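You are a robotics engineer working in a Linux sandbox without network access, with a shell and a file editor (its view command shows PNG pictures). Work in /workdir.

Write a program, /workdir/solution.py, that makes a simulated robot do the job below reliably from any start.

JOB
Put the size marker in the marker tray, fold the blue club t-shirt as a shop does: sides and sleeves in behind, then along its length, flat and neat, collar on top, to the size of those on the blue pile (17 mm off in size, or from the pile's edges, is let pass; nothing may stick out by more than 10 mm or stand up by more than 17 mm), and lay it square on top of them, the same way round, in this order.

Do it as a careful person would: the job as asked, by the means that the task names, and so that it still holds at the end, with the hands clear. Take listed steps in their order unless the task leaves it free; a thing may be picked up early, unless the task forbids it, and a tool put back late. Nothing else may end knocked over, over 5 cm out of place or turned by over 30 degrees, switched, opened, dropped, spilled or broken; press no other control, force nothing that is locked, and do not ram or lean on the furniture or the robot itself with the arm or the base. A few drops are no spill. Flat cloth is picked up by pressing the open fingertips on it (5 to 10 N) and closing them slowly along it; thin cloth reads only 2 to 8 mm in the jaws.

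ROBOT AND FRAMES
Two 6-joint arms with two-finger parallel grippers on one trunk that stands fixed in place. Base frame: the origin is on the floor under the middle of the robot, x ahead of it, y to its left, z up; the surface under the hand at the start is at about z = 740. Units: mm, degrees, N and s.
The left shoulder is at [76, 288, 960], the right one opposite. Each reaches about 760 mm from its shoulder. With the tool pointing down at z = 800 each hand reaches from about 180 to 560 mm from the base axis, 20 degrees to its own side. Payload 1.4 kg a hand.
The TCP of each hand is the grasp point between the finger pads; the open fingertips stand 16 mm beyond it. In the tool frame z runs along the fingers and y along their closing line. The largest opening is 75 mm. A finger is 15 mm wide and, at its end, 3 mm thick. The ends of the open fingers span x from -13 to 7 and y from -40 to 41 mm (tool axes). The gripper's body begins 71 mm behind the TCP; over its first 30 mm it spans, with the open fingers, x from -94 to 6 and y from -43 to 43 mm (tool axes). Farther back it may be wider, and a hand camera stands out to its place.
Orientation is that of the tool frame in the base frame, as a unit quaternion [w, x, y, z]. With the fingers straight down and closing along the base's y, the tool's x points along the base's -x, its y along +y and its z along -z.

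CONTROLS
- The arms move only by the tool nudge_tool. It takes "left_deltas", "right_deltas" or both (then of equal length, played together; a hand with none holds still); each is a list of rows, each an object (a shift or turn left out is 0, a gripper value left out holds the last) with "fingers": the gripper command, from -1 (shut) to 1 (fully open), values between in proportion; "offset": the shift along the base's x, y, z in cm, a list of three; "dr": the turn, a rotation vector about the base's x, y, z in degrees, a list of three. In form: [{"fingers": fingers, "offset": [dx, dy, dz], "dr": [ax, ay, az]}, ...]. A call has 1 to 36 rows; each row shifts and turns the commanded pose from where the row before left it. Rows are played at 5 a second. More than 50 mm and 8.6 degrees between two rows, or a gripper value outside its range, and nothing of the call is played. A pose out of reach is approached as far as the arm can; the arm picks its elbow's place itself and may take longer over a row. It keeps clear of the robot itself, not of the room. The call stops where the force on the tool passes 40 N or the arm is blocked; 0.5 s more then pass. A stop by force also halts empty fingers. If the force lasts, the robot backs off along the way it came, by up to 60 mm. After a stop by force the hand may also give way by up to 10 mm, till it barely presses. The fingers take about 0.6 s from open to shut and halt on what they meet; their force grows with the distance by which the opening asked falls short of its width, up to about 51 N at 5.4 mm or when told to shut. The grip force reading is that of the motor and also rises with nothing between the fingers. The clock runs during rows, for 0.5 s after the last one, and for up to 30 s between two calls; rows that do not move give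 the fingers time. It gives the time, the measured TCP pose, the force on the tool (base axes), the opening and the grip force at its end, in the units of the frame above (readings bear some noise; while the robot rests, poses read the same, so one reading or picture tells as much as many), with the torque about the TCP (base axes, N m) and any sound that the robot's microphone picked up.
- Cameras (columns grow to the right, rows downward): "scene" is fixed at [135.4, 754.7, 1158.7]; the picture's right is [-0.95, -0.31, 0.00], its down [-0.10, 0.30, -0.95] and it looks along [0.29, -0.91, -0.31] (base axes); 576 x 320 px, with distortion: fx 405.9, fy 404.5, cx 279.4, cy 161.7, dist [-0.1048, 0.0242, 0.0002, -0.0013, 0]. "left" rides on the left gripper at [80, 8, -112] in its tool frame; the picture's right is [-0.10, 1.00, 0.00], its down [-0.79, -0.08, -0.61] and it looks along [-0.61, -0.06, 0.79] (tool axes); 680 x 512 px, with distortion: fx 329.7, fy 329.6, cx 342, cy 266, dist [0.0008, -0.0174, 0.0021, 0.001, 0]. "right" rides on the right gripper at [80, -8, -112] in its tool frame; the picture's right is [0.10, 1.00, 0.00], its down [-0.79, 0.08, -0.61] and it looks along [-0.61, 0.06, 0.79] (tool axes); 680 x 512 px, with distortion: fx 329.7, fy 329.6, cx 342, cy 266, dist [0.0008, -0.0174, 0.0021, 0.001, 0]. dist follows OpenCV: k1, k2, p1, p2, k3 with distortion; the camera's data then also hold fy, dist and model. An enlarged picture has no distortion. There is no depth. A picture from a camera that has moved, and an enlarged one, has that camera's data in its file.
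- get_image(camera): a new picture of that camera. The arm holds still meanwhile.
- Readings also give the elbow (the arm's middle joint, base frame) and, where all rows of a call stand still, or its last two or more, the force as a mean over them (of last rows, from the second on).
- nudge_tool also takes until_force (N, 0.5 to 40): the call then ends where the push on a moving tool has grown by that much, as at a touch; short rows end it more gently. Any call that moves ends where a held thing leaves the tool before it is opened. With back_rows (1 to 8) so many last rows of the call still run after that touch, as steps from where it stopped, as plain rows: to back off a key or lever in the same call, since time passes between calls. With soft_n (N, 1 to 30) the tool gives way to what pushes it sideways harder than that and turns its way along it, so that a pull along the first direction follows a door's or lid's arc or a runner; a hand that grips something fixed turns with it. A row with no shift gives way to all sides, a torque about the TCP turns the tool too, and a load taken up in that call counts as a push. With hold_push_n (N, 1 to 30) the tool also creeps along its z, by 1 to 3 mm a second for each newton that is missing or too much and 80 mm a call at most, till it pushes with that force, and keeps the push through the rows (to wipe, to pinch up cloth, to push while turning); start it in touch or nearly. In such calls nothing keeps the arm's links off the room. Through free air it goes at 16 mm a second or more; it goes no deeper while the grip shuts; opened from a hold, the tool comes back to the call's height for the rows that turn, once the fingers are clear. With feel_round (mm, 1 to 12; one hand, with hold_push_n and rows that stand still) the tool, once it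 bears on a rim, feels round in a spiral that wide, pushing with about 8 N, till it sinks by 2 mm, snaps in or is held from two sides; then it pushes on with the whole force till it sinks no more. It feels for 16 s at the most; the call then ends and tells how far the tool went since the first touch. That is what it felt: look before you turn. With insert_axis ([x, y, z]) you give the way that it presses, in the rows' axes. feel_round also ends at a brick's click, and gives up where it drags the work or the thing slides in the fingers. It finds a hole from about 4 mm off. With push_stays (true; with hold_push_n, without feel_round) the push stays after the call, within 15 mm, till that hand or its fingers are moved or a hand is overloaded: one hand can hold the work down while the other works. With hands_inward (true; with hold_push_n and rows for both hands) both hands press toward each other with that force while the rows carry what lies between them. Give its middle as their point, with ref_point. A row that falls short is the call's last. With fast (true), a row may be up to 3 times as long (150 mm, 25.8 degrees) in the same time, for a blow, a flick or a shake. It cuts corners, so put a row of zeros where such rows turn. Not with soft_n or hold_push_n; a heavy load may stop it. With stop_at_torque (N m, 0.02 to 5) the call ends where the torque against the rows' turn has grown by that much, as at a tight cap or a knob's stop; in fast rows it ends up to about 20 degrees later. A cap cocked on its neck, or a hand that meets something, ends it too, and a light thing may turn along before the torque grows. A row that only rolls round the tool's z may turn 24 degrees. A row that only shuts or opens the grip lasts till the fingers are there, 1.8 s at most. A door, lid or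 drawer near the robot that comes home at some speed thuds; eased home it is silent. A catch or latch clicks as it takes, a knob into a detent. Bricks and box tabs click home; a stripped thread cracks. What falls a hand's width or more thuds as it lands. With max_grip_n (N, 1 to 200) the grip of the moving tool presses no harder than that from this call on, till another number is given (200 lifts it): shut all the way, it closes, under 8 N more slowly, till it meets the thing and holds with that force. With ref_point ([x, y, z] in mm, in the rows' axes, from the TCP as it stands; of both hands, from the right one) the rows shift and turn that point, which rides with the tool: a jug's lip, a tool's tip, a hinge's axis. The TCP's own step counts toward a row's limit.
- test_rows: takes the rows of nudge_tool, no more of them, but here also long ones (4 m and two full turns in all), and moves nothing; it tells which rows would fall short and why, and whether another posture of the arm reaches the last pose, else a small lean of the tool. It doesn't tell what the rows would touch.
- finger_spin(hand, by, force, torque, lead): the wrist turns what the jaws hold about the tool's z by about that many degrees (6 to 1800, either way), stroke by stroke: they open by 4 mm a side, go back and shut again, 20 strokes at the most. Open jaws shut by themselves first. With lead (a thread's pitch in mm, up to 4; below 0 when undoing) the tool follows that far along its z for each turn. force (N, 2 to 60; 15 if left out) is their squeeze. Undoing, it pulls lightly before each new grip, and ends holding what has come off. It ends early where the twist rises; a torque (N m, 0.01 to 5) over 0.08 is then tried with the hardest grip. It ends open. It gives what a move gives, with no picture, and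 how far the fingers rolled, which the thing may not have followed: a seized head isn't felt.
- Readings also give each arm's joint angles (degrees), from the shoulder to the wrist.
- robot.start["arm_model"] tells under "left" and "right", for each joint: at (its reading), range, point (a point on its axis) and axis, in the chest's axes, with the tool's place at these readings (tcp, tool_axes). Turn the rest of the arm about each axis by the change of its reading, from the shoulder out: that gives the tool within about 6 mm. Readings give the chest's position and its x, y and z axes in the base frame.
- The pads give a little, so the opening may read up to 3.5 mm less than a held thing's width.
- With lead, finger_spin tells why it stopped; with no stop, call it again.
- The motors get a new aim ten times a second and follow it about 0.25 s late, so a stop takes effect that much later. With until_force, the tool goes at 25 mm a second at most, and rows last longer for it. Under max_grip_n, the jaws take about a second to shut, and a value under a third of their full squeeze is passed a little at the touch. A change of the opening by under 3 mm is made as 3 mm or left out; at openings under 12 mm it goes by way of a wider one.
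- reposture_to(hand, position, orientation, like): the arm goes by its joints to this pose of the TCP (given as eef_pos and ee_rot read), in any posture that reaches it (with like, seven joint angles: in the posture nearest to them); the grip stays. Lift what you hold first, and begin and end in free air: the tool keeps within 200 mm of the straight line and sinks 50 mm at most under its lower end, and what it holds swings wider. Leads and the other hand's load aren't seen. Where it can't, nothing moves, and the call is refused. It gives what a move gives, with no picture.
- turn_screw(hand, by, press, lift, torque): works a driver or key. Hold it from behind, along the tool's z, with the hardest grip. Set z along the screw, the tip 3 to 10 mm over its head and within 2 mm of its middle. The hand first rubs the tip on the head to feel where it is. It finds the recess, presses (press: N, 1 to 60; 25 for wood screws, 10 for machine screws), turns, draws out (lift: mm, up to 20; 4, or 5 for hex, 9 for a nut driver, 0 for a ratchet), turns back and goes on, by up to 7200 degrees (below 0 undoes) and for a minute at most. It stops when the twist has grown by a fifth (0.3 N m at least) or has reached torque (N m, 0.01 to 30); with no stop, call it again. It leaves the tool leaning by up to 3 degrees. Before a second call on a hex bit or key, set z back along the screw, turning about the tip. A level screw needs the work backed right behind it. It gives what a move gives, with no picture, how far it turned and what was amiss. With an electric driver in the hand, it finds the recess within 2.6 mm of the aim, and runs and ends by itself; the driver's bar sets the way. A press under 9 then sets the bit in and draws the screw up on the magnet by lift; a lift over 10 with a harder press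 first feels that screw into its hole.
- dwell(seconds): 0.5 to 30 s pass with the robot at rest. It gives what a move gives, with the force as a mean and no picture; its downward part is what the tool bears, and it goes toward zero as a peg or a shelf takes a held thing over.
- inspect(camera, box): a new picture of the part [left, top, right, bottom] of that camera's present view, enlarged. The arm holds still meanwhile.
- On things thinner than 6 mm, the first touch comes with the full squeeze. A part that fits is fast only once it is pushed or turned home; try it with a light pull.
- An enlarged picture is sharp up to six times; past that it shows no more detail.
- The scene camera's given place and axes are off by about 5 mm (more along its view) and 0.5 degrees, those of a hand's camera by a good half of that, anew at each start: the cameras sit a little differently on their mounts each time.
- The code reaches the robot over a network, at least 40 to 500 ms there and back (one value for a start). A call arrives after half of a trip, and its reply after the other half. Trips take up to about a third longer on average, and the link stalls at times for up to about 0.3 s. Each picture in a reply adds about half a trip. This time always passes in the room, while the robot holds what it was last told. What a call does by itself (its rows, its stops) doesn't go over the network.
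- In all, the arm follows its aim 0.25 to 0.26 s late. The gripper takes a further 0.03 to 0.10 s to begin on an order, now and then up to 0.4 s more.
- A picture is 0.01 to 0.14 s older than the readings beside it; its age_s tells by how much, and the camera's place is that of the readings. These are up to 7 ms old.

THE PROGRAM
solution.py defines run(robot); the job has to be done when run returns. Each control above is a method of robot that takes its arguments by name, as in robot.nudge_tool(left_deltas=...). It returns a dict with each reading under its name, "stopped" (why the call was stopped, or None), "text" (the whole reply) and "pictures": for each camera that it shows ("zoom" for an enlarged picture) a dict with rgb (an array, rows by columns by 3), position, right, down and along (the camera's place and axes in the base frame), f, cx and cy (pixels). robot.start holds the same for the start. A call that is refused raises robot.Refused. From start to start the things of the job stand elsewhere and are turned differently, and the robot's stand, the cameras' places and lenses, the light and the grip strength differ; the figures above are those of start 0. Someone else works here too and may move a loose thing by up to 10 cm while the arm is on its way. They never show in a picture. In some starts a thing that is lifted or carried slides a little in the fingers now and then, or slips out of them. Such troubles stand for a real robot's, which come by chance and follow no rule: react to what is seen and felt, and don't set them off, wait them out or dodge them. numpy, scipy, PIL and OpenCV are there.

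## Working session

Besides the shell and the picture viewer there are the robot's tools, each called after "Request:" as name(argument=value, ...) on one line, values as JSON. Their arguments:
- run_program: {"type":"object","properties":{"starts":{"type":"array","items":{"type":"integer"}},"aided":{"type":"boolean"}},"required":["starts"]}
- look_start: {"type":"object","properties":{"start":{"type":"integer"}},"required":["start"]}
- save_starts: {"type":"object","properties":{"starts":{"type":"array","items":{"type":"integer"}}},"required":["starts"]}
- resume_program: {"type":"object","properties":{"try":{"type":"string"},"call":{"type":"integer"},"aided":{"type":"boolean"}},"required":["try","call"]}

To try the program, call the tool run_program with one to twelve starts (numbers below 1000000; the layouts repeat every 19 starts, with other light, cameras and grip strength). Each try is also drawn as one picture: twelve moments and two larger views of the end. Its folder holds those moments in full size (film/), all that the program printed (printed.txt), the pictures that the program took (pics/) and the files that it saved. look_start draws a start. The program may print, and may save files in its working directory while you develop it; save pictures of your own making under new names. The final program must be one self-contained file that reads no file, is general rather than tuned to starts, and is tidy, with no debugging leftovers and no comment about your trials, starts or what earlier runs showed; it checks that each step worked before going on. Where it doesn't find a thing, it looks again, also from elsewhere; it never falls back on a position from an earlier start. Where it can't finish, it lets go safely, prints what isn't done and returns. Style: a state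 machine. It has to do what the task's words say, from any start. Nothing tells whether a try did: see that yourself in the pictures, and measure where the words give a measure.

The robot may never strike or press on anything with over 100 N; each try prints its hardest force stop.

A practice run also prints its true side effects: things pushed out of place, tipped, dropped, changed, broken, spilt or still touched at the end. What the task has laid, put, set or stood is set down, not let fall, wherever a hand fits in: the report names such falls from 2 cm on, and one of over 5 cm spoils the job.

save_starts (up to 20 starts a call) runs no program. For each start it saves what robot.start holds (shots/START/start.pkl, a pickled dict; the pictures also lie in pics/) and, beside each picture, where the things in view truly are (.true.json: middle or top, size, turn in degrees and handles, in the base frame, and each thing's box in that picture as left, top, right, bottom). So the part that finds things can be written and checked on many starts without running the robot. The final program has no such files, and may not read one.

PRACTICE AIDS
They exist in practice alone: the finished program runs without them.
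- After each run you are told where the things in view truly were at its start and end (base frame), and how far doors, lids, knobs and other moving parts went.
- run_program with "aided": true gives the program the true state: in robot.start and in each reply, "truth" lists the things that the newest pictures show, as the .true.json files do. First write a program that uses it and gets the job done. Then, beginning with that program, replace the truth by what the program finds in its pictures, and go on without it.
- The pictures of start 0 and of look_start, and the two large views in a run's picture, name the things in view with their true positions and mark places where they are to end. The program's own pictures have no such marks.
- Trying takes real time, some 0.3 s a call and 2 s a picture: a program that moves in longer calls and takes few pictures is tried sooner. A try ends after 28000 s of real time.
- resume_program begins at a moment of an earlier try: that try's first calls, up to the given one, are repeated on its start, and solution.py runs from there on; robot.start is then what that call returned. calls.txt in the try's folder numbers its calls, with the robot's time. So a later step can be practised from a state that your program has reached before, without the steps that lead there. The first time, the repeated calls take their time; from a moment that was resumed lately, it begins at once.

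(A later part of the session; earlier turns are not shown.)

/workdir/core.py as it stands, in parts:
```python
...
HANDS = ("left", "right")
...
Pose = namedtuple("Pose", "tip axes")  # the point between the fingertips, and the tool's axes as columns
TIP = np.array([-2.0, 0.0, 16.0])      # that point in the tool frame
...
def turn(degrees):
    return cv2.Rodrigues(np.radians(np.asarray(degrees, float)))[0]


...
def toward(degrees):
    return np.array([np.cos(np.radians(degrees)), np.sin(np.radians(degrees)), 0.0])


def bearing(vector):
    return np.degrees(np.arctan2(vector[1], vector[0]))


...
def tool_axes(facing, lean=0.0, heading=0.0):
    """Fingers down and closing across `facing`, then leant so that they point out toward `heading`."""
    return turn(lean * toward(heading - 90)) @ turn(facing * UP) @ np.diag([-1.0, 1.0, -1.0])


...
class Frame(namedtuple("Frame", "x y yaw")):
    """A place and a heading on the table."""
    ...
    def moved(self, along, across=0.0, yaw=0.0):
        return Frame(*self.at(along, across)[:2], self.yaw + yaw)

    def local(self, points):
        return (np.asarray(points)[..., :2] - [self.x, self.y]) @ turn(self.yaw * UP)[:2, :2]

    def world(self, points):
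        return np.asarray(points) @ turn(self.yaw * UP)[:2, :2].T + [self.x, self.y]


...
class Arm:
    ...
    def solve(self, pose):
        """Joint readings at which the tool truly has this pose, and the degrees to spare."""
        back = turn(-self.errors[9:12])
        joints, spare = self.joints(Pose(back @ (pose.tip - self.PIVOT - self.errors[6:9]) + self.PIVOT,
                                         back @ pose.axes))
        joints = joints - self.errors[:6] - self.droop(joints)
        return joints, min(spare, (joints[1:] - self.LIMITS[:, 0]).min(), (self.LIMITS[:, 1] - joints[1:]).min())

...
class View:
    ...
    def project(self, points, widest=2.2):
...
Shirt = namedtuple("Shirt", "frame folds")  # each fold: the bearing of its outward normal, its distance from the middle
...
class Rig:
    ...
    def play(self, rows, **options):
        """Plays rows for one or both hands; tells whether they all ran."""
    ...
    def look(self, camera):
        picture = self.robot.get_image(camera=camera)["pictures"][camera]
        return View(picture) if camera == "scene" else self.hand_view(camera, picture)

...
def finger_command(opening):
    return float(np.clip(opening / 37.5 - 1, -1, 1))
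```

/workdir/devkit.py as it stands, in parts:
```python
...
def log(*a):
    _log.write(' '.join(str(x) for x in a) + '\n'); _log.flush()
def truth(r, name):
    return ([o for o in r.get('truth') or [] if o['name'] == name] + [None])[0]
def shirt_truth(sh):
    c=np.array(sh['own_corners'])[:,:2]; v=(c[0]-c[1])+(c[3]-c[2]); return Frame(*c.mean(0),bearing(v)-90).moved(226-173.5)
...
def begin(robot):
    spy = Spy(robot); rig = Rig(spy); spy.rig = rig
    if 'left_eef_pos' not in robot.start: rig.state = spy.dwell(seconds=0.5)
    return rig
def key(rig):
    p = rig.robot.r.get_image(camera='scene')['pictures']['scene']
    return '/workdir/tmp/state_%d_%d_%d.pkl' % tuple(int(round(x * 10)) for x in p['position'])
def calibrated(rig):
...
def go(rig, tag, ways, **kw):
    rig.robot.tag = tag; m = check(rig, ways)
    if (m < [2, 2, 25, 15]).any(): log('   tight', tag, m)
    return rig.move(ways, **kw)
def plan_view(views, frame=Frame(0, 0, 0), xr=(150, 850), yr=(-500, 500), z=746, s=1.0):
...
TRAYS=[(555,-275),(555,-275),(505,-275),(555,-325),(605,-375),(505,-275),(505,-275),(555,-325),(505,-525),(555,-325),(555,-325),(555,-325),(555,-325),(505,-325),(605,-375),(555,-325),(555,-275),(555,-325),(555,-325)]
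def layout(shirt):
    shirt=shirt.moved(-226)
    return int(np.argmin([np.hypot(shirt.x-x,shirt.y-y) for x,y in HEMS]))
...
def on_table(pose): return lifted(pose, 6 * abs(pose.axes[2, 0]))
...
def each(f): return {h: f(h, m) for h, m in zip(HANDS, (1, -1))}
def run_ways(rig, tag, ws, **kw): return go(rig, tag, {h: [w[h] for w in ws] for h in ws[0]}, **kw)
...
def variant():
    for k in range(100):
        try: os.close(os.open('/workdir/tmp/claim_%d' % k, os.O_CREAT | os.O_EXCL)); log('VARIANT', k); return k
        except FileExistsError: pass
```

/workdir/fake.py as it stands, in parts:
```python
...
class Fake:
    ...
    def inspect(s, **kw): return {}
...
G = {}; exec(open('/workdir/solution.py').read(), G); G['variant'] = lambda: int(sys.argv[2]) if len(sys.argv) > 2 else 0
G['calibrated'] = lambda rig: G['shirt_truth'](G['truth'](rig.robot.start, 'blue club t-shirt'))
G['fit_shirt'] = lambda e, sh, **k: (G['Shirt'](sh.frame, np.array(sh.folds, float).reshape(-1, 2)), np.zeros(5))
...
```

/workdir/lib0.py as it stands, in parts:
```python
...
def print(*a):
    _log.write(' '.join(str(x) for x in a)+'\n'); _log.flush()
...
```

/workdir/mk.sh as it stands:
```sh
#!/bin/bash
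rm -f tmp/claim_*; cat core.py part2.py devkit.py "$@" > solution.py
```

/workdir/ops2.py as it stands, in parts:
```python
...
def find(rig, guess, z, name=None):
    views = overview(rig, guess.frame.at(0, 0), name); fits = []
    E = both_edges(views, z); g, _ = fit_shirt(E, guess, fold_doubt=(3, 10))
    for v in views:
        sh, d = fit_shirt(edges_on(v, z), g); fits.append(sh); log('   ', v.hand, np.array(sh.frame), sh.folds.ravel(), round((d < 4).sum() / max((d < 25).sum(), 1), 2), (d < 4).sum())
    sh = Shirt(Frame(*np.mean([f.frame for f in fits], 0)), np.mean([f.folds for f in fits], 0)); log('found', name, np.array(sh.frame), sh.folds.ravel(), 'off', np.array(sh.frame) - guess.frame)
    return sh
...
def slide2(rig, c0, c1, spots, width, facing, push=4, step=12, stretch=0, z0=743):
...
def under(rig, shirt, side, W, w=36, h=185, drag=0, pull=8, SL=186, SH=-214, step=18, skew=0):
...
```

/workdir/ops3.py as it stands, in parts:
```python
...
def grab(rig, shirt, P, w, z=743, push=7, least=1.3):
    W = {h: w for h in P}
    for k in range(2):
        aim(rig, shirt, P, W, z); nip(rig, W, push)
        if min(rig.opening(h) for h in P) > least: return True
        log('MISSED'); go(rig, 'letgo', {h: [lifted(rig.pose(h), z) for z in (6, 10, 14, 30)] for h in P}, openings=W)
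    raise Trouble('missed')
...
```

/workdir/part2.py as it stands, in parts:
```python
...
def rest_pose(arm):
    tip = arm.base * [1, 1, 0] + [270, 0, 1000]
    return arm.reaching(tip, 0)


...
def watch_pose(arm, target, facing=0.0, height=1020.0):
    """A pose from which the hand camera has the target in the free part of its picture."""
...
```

View /workdir/tmp/s.png

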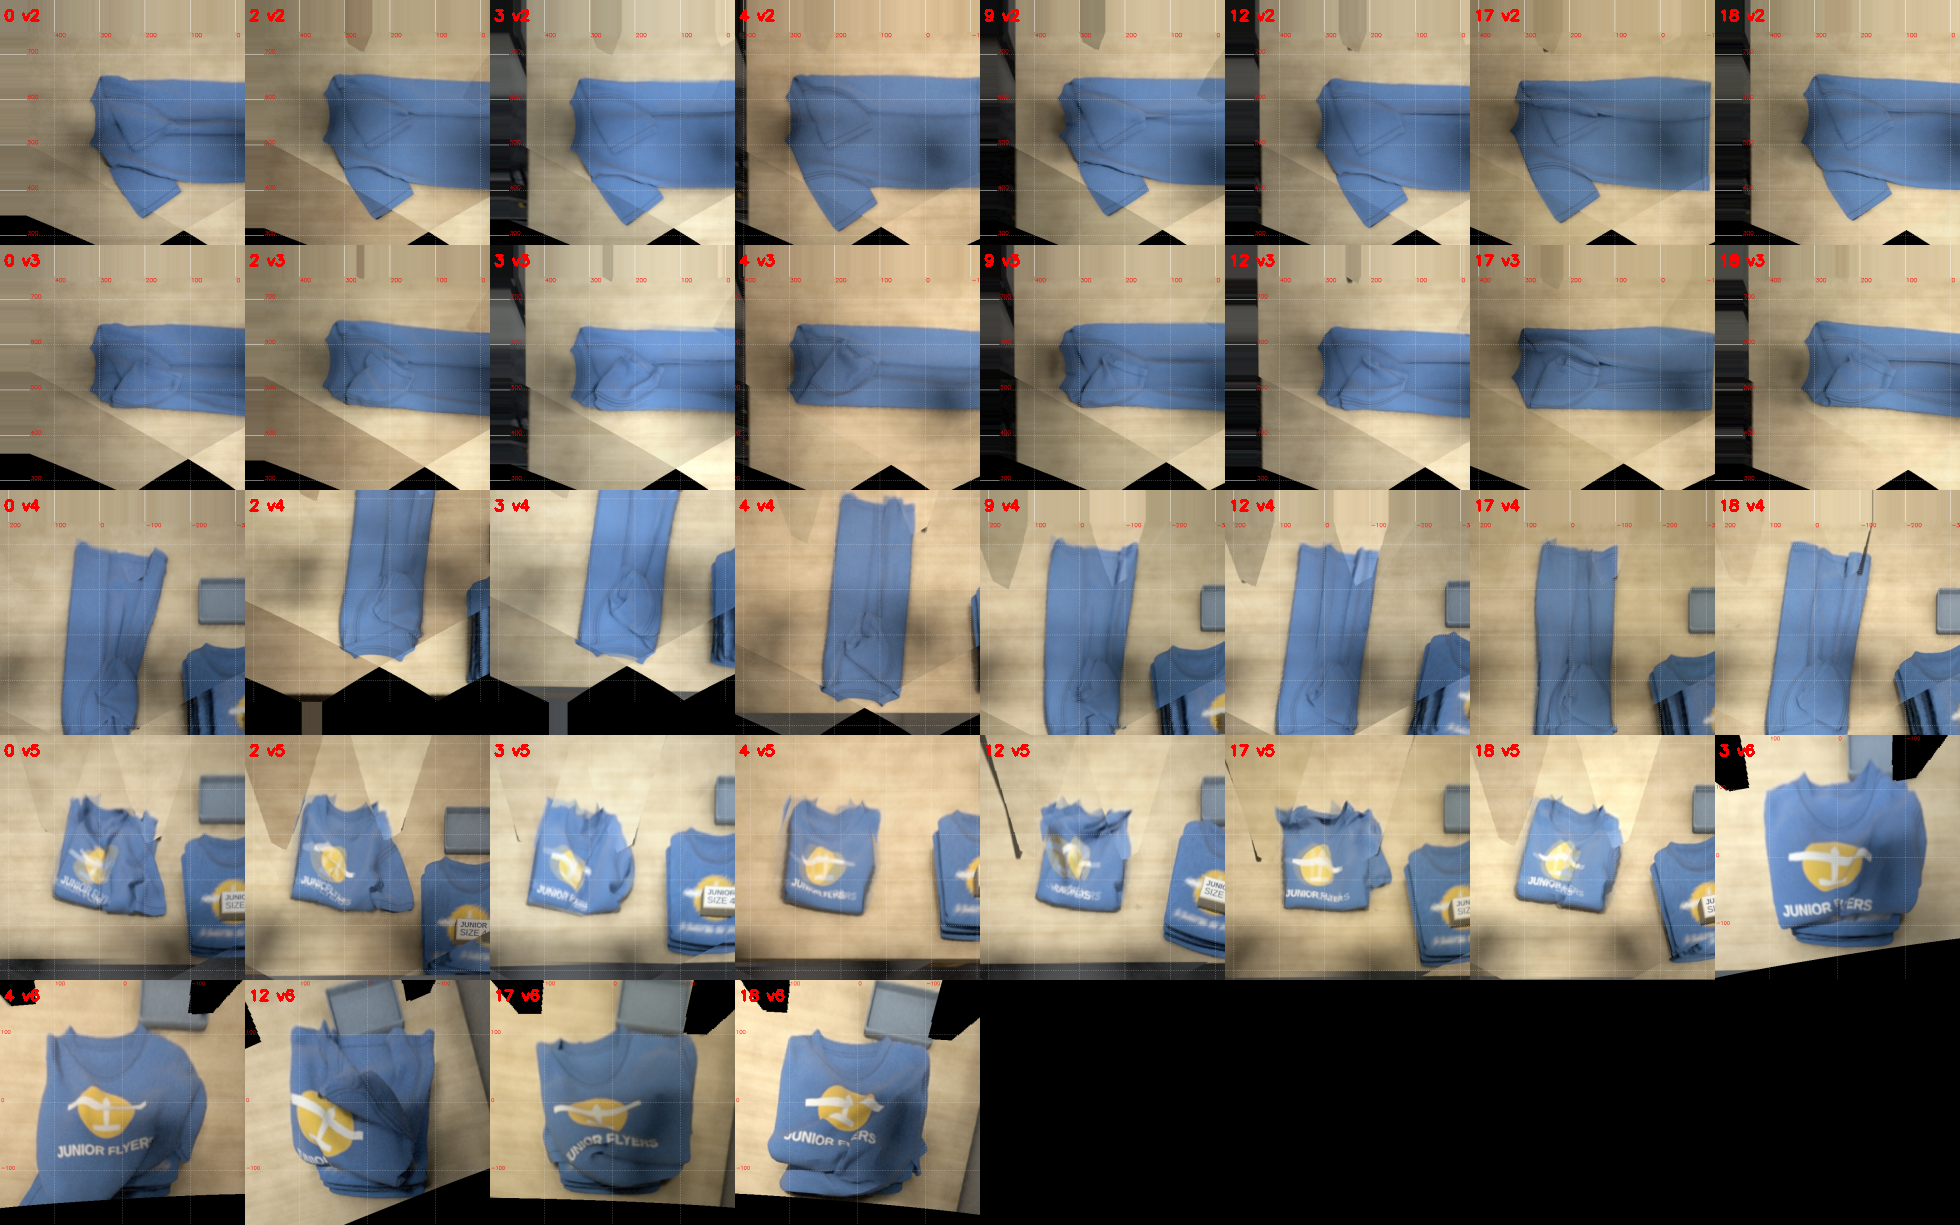

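```bash
cd /workdir
python3 - <<'E'
import cv2,glob,numpy as np
a=cv2.imread('runs/013_start17/pics/015_right.png'); b=cv2.imread('runs/013_start17/pics/017_zoom.png'); c=cv2.imread('runs/013_start4/pics/017_zoom.png')
print(a.shape,b.shape)
f=lambda im,w:(255*(cv2.resize(im,(w,int(w*im.shape[0]/im.shape[1])),interpolation=cv2.INTER_CUBIC)/255.).clip(0,1)**.6).astype(np.uint8)
A=f(a[:330,140:540],800); B=f(b,800); C=f(c,800); R=np.vstack([B,C]); H=max(A.shape[0],R.shape[0])
cv2.imwrite('tmp/s.png',np.hstack([np.pad(x,((0,H-x.shape[0]),(0,0),(0,0))) for x in (A,R)]))
E
```

```text
(512, 680, 3) (320, 576, 3)
```

View /workdir/tmp/s.png

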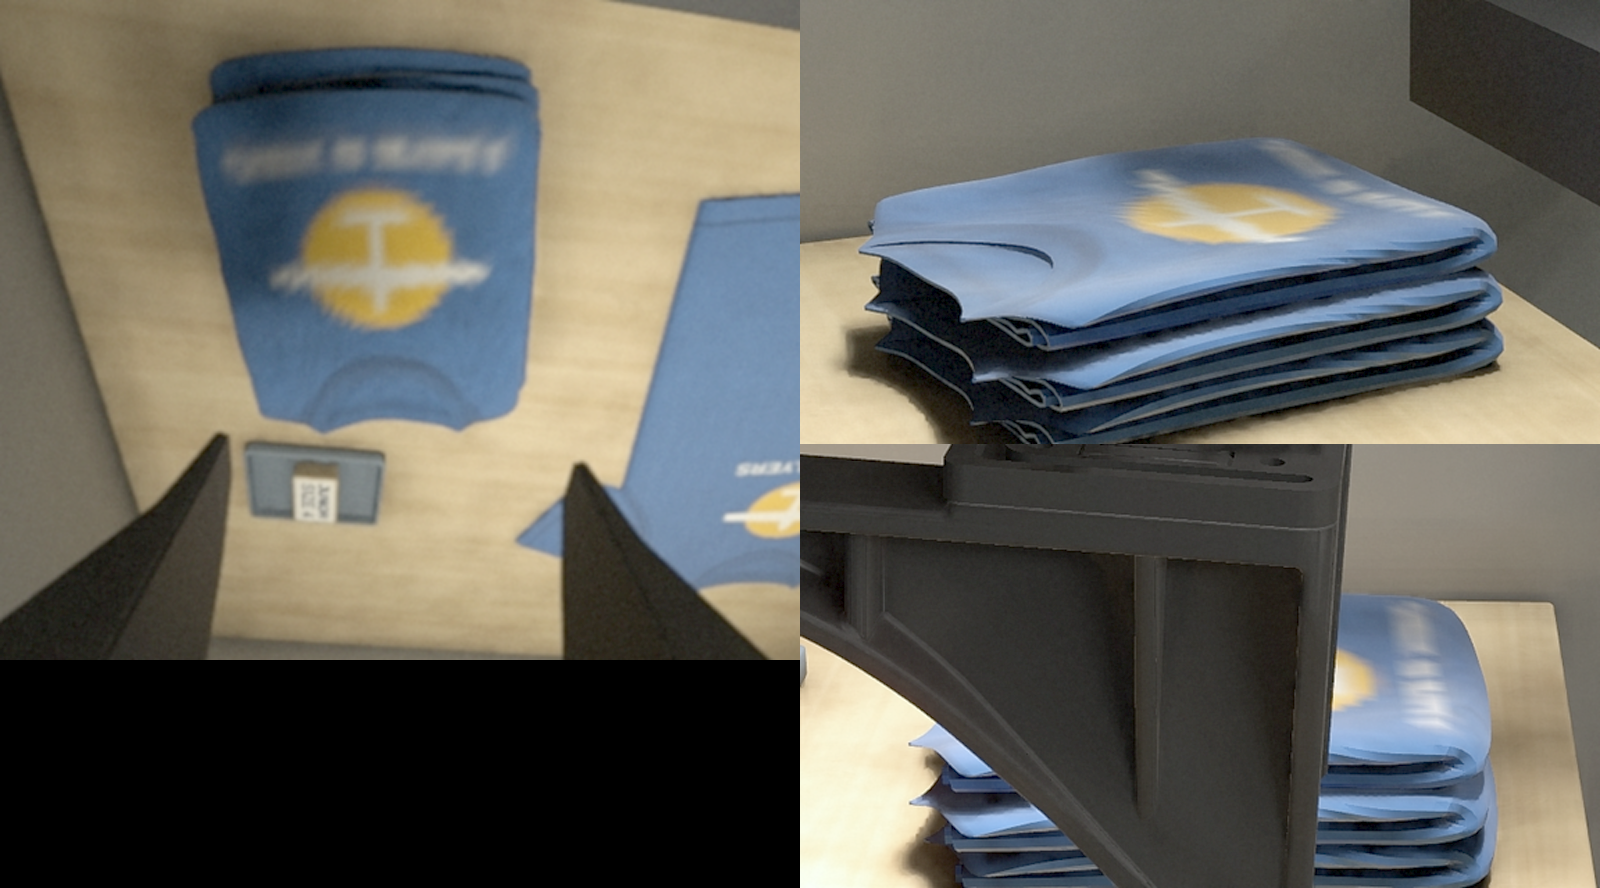

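```bash
cd /workdir
for s in 3 4 7 9 12 15; do grep -E "^found v[234]" runs/013_start$s/log.txt | sed 's/off.*//' | cut -d']' -f2 | tr '\n' ' '; echo; done
cat > ops4.py <<'E'
def top_view(rig, F, name, z=760, R=170):
    hand = 'right'; go(rig, 'look', {'left': rest_pose(rig.arms['left'])}); T = F.at(0, 0, z); best = None
    for f in (bearing(T - rig.arms[hand].base), 0):
        for H in (960, 930, 900):
            axes = tool_axes(f, 0, f); cam = np.r_[T[:2] - 35 * toward(f)[:2], H + 128]; P = Pose(cam - axes @ ([80, 0, -112] - TIP), axes)
            if best is None and rig.arms[hand].solve(P)[1] > 3: best = P
    go(rig, 'look', {hand: watch_pose(rig.arms[hand], T, 0, 1000)}, openings={hand: 75}); v = rig.look(hand)
    im = plan_view([v], F, (-R, R), (-R, R), z, .6); c = int(R / .6); a, b = int(114.5 / .6), int(94.5 / .6); cv2.rectangle(im, (c - b, c - a), (c + b, c + a), (255, 255, 0), 1)
    cv2.imwrite(name + '.png', im[..., ::-1]); return v
def side_view(rig, F, name, z=760):
    v = rig.sv = getattr(rig, 'sv', None) or rig.look('scene'); u = v.project(np.array([F.at(a, b, z) for a in (-135, 135) for b in (-110, 110)])); c = u.mean(0); half = max(np.ptp(u[:, 0]) / 2, 48)
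    x, y = np.clip(c[0], half, 576 - half), np.clip(c[1], half * .56, 320 - half * .56)
    p = rig.robot.inspect(camera='scene', box=[int(x - half), int(y - half * .55), int(x + half), int(y + half * .55)])
    if p: cv2.imwrite(name + '.png', (255 * (p['pictures']['zoom']['rgb'][..., ::-1] / 255.) ** .7).astype(np.uint8))
def halve2(rig, shirt, w=40, inset=35, S0=-8, h=245, pull=5, push=10, leans=(30, 30), drag=0, fwd=45, tilt=24, step=20, lay=16, end=12):
    (a1, w1), (a2, w2) = shirt.folds[:2]; F = shirt.frame.moved(S0, (w1 - w2) / 2, (a1 + a2) / 2); half = (w1 + w2) / 2 - inset
    def at(d, z, p=pull, t=0): return each(lambda h, m: on_table(Pose(F.at(d, m * (half + p / 2), 745 + z), turn(t * toward(F.yaw - 90)) @ tool_axes(F.yaw - m * 90, leans[m < 0], F.yaw - m * 90))))
    grab(rig, shirt, at(0, 0, 0), w, 749, push)
    run_ways(rig, 'lift', [at(0, 30), at(fwd * .45, 120, t=tilt * .4), at(fwd, h, t=tilt)], step=step); rig.look('scene')
    run_ways(rig, 'lay', [at(fwd - 30, h - 30, t=tilt * .8), at(fwd - 135, 105, t=8), at(fwd - 195 - drag, 35), at(fwd - 215 - drag, end, 0)], step=lay)
    rig.robot.tag = 'open'; rig.play(each(lambda h, m: [{'fingers': finger_command(26)}] * 2))
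    run_ways(rig, 'off', [at(fwd - 223 - drag, 40, 0), at(fwd - 225 - drag, 90, 0)], step=15)
    return Frame(*F.at(fwd - 215 - drag + 103, 0)[:2], F.yaw)
E
cat > e14.py <<'E'
def run(robot):
    V=variant(); rig=begin(robot); S=calibrated(rig); L=layout(S); edge=TRAYS[L][0]-380; left_edge=TRAYS[L][1]+775; A=rig.arms
    T=shirt_truth(truth(robot.start,'blue club t-shirt'))
    def mine(o): return Frame(*S.world(T.local(o['centre'])),o['yaw']+90+S.yaw-T.yaw)
    go(rig,'rest',{h:rest_pose(A[h]) for h in HANDS})
    things=robot.start['truth']; pile=mine(max([o for o in things if o['name']=='folded club t-shirt'],key=lambda o:o['centre'][2]))
    goal=Frame(edge+275,min(max(pile.y+95+290,80),left_edge-270),90)
    slide2(rig,S,goal,{'left':np.array((150,100)),'right':np.array((-170,-110))},40,{'left':-40,'right':-20},4,12,8)
    sh=find(rig,Shirt(goal._replace(yaw=85),[]),743,'v1')
    sh=under(rig,sh,1,82,drag=sh.frame.at(0,82)[0]-max(295,edge+70),skew=-1)
    sh=find(rig,sh,747,'v2')
    sh=under(rig,sh,-1,160-sh.folds[0][1],h=162,skew=sh.folds[0][0]-90+3.5)
    sh=find(rig,sh,749,'v3'); side_view(rig,sh.frame,'s3')
    goal=Frame(max(455,edge+245),55,12)
    slide2(rig,sh.frame,goal,{'left':np.array((130,-30)),'right':np.array((-130,30))},40,{'left':-40,'right':-20},4,12,5,746)
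    sh=find(rig,Shirt(goal._replace(yaw=16),sh.folds),749,'v4')
    pickle.dump(dict(frame=tuple(sh.frame),folds=sh.folds),open(rig.key.replace('state','strip'),'wb')); log('STRIP at call',rig.robot.n)
    F=halve2(rig,sh,inset=[25,35,45,55][V%4],leans=[(25,25),(30,30),(33,33),(36,36)][V%4])
    top_view(rig,F,'v5'); side_view(rig,F,'s5')
E
sed -i "s/G\['calibrated'\] = lambda rig: /G['calibrated'] = lambda rig: setattr(rig,'key','state.pkl') or /" fake.py
./mk.sh ops2.py ops3.py ops4.py e14.py && for v in 0 3; do python3 fake.py 0,3,4,7,17 $v && grep -E "===|tight|check" tmp/dry/log.txt | tr '\n' ' ' | sed 's/===/\n/g; s/  */ /g'; done
```

```text
 [89.1 86.5  [ 89.3  91.1 -91.  102.1  [ 88.4  93.5 -90.9  96.6 
 [91.1 80.8  [ 89.   92.5 -90.8 113.5  [ 88.1  92.2 -90.  111.7 
 [90.2 82.   [ 89.1  92.8 -92.1 111.7  [ 88.8  90.9 -92.  109.4 
 [90.5 81.2  [ 89.1  91.3 -91.5 112.   [ 87.6  90.9 -92.7 110.7 
 [90.5 83.9  [ 88.9  94.9 -90.2 108.7  [ 88.2  94.  -91.8 105.4 
 [89.7 85.4  [ 89.4  88.2 -91.  111.3  [ 87.1  89.8 -90.5 110.8 

 layout 0 check [ 12.4 12.3 199.8 69. ] check [10.5 37.4 34.2 41.1] tight hover [ 21.8 24.1 18.8 186.9] tight above [ 58.3 26.9 18.8 164.2] tight near [ 66.2 30.9 18.8 156.5] tight lift [ 44.7 20.3 19.8 158.1] tight lay [36.6 22.9 18.8 36. ] tight off [36.8 51.3 18.8 36.6] 
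 layout 3 check [ 13.3 11.5 176.9 40.2] check [10.2 37.4 34.2 41.1] tight hover [ 21.8 24.1 18.8 186.9] tight above [ 58.3 26.9 18.8 164.2] tight near [ 66.2 30.9 18.8 156.5] tight lift [ 44.7 20.3 19.8 158.1] tight lay [36.6 22.9 18.8 36. ] tight off [36.8 51.3 18.8 36.6] 
 layout 4 tight above [ 0.6 14.6 229.3 94.6] check [ 11.4 10.8 237.2 93.6] check [10.2 35.2 28.7 50.5] tight up [ 7.8 28.9 23.5 68.9] tight hover [ 25.8 17.7 18.8 188.9] tight above [ 56.3 19.1 18.8 177.6] tight near [ 64. 23.7 18.8 170.4] tight lift [ 43.9 12.6 19.8 171.9] tight lay [39.4 15.7 18.8 44.1] tight off [39.5 49.8 18.8 47.7] 
 layout 7 check [ 11.1 12.3 200. 49.8] check [10.7 29.6 34.2 41.1] tight hover [ 21.8 24.1 18.8 186.9] tight above [ 58.3 26.9 18.8 164.2] tight near [ 66.2 30.9 18.8 156.5] tight lift [ 44.7 20.3 19.8 158.1] tight lay [36.6 22.9 18.8 36. ] tight off [36.8 51.3 18.8 36.6] 
 layout 17 tight above [ -0.2 14.8 217.9 60.9] check [ 11.3 14.7 227.6 56.5] check [10.1 37.4 34.2 41.1] tight hover [ 21.8 24.1 18.8 186.9] tight above [ 58.3 26.9 18.8 164.2] tight near [ 66.2 30.9 18.8 156.5] tight lift [ 44.7 20.3 19.8 158.1] tight lay [36.6 22.9 18.8 36. ] tight off [36.8 51.3 18.8 36.6] 
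 layout 0 check [ 12.4 12.3 199.8 69. ] check [10.5 37.4 34.2 41.1] tight hover [ 24.1 26.9 7.7 178.1] tight above [ 60.4 31.1 7.7 158.8] tight near [ 60.4 34.5 7.7 153. ] tight lift [ 55.1 24.2 8.7 154.2] tight lay [32.1 26.7 7.7 21.2] tight off [32.1 49.4 7.7 24.4] 
 layout 3 check [ 13.3 11.5 176.9 40.2] check [10.2 37.4 34.2 41.1] tight hover [ 24.1 26.9 7.7 178.1] tight above [ 60.4 31.1 7.7 158.8] tight near [ 60.4 34.5 7.7 153. ] tight lift [ 55.1 24.2 8.7 154.2] tight lay [32.1 26.7 7.7 21.2] tight off [32.1 49.4 7.7 24.4] 
 layout 4 tight above [ 0.6 14.6 229.3 94.6] check [ 11.4 10.8 237.2 93.6] check [10.2 35.2 28.7 50.5] tight up [ 7.8 28.9 23.5 68.9] tight hover [ 28.2 22.7 7.7 180.2] tight above [ 60.1 23.8 7.7 172.7] tight near [ 60.1 27.6 7.7 167.2] tight lift [ 54.2 17. 8.7 168.3] tight lay [34.8 19.8 7.7 31.4] tight off [34.9 52.8 7.7 34. ] 
 layout 7 check [ 11.1 12.3 200. 49.8] check [10.7 29.6 34.2 41.1] tight hover [ 24.1 26.9 7.7 178.1] tight above [ 60.4 31.1 7.7 158.8] tight near [ 60.4 34.5 7.7 153. ] tight lift [ 55.1 24.2 8.7 154.2] tight lay [32.1 26.7 7.7 21.2] tight off [32.1 49.4 7.7 24.4] 
 layout 17 tight above [ -0.2 14.8 217.9 60.9] check [ 11.3 14.7 227.6 56.5] check [10.1 37.4 34.2 41.1] tight hover [ 24.1 26.9 7.7 178.1] tight above [ 60.4 31.1 7.7 158.8] tight near [ 60.4 34.5 7.7 153. ] tight lift [ 55.1 24.2 8.7 154.2] tight lay [32.1 26.7 7.7 21.2] tight off [32.1 49.4 7.7 24.4] 
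```

```bash
cd /workdir && ls && cat e14.py ops4.py
```

```text
cal1.py
cal2.py
cal3.py
cal4.py
cal5.py
core.py
crop.py
dev.py
devkit.py
e1.py
e10.py
e11.py
e12.py
e13.py
e14.py
e2.py
e3.py
e4.py
e5.py
e6.py
e7.py
e8.py
e9.py
fake.py
kin.py
lib0.py
mk.sh
ops1.py
ops2.py
ops3.py
ops4.py
part2.py
pics
runs
sheet.py
shots
show.sh
solution.py
start0
t1.py
t10.py
t11.py
t12.py
t2.py
t3.py
t4.py
t5.py
t6.py
t7.py
t8.py
t9.py
tmp
vis.py
def run(robot):
    V=variant(); rig=begin(robot); S=calibrated(rig); L=layout(S); edge=TRAYS[L][0]-380; left_edge=TRAYS[L][1]+775; A=rig.arms
    T=shirt_truth(truth(robot.start,'blue club t-shirt'))
    def mine(o): return Frame(*S.world(T.local(o['centre'])),o['yaw']+90+S.yaw-T.yaw)
    go(rig,'rest',{h:rest_pose(A[h]) for h in HANDS})
    things=robot.start['truth']; pile=mine(max([o for o in things if o['name']=='folded club t-shirt'],key=lambda o:o['centre'][2]))
    goal=Frame(edge+275,min(max(pile.y+95+290,80),left_edge-270),90)
    slide2(rig,S,goal,{'left':np.array((150,100)),'right':np.array((-170,-110))},40,{'left':-40,'right':-20},4,12,8)
    sh=find(rig,Shirt(goal._replace(yaw=85),[]),743,'v1')
    sh=under(rig,sh,1,82,drag=sh.frame.at(0,82)[0]-max(295,edge+70),skew=-1)
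    sh=find(rig,sh,747,'v2')
    sh=under(rig,sh,-1,160-sh.folds[0][1],h=162,skew=sh.folds[0][0]-90+3.5)
    sh=find(rig,sh,749,'v3'); side_view(rig,sh.frame,'s3')
    goal=Frame(max(455,edge+245),55,12)
    slide2(rig,sh.frame,goal,{'left':np.array((130,-30)),'right':np.array((-130,30))},40,{'left':-40,'right':-20},4,12,5,746)
    sh=find(rig,Shirt(goal._replace(yaw=16),sh.folds),749,'v4')
    pickle.dump(dict(frame=tuple(sh.frame),folds=sh.folds),open(rig.key.replace('state','strip'),'wb')); log('STRIP at call',rig.robot.n)
    F=halve2(rig,sh,inset=[25,35,45,55][V%4],leans=[(25,25),(30,30),(33,33),(36,36)][V%4])
    top_view(rig,F,'v5'); side_view(rig,F,'s5')
def top_view(rig, F, name, z=760, R=170):
    hand = 'right'; go(rig, 'look', {'left': rest_pose(rig.arms['left'])}); T = F.at(0, 0, z); best = None
    for f in (bearing(T - rig.arms[hand].base), 0):
        for H in (960, 930, 900):
            axes = tool_axes(f, 0, f); cam = np.r_[T[:2] - 35 * toward(f)[:2], H + 128]; P = Pose(cam - axes @ ([80, 0, -112] - TIP), axes)
            if best is None and rig.arms[hand].solve(P)[1] > 3: best = P
    go(rig, 'look', {hand: watch_pose(rig.arms[hand], T, 0, 1000)}, openings={hand: 75}); v = rig.look(hand)
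    im = plan_view([v], F, (-R, R), (-R, R), z, .6); c = int(R / .6); a, b = int(114.5 / .6), int(94.5 / .6); cv2.rectangle(im, (c - b, c - a), (c + b, c + a), (255, 255, 0), 1)
    cv2.imwrite(name + '.png', im[..., ::-1]); return v
def side_view(rig, F, name, z=760):
    v = rig.sv = getattr(rig, 'sv', None) or rig.look('scene'); u = v.project(np.array([F.at(a, b, z) for a in (-135, 135) for b in (-110, 110)])); c = u.mean(0); half = max(np.ptp(u[:, 0]) / 2, 48)
    x, y = np.clip(c[0], half, 576 - half), np.clip(c[1], half * .56, 320 - half * .56)
    p = rig.robot.inspect(camera='scene', box=[int(x - half), int(y - half * .55), int(x + half), int(y + half * .55)])
    if p: cv2.imwrite(name + '.png', (255 * (p['pictures']['zoom']['rgb'][..., ::-1] / 255.) ** .7).astype(np.uint8))
def halve2(rig, shirt, w=40, inset=35, S0=-8, h=245, pull=5, push=10, leans=(30, 30), drag=0, fwd=45, tilt=24, step=20, lay=16, end=12):
    (a1, w1), (a2, w2) = shirt.folds[:2]; F = shirt.frame.moved(S0, (w1 - w2) / 2, (a1 + a2) / 2); half = (w1 + w2) / 2 - inset
    def at(d, z, p=pull, t=0): return each(lambda h, m: on_table(Pose(F.at(d, m * (half + p / 2), 745 + z), turn(t * toward(F.yaw - 90)) @ tool_axes(F.yaw - m * 90, leans[m < 0], F.yaw - m * 90))))
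    grab(rig, shirt, at(0, 0, 0), w, 749, push)
    run_ways(rig, 'lift', [at(0, 30), at(fwd * .45, 120, t=tilt * .4), at(fwd, h, t=tilt)], step=step); rig.look('scene')
    run_ways(rig, 'lay', [at(fwd - 30, h - 30, t=tilt * .8), at(fwd - 135, 105, t=8), at(fwd - 195 - drag, 35), at(fwd - 215 - drag, end, 0)], step=lay)
    rig.robot.tag = 'open'; rig.play(each(lambda h, m: [{'fingers': finger_command(26)}] * 2))
    run_ways(rig, 'off', [at(fwd - 223 - drag, 40, 0), at(fwd - 225 - drag, 90, 0)], step=15)
    return Frame(*F.at(fwd - 215 - drag + 103, 0)[:2], F.yaw)
```

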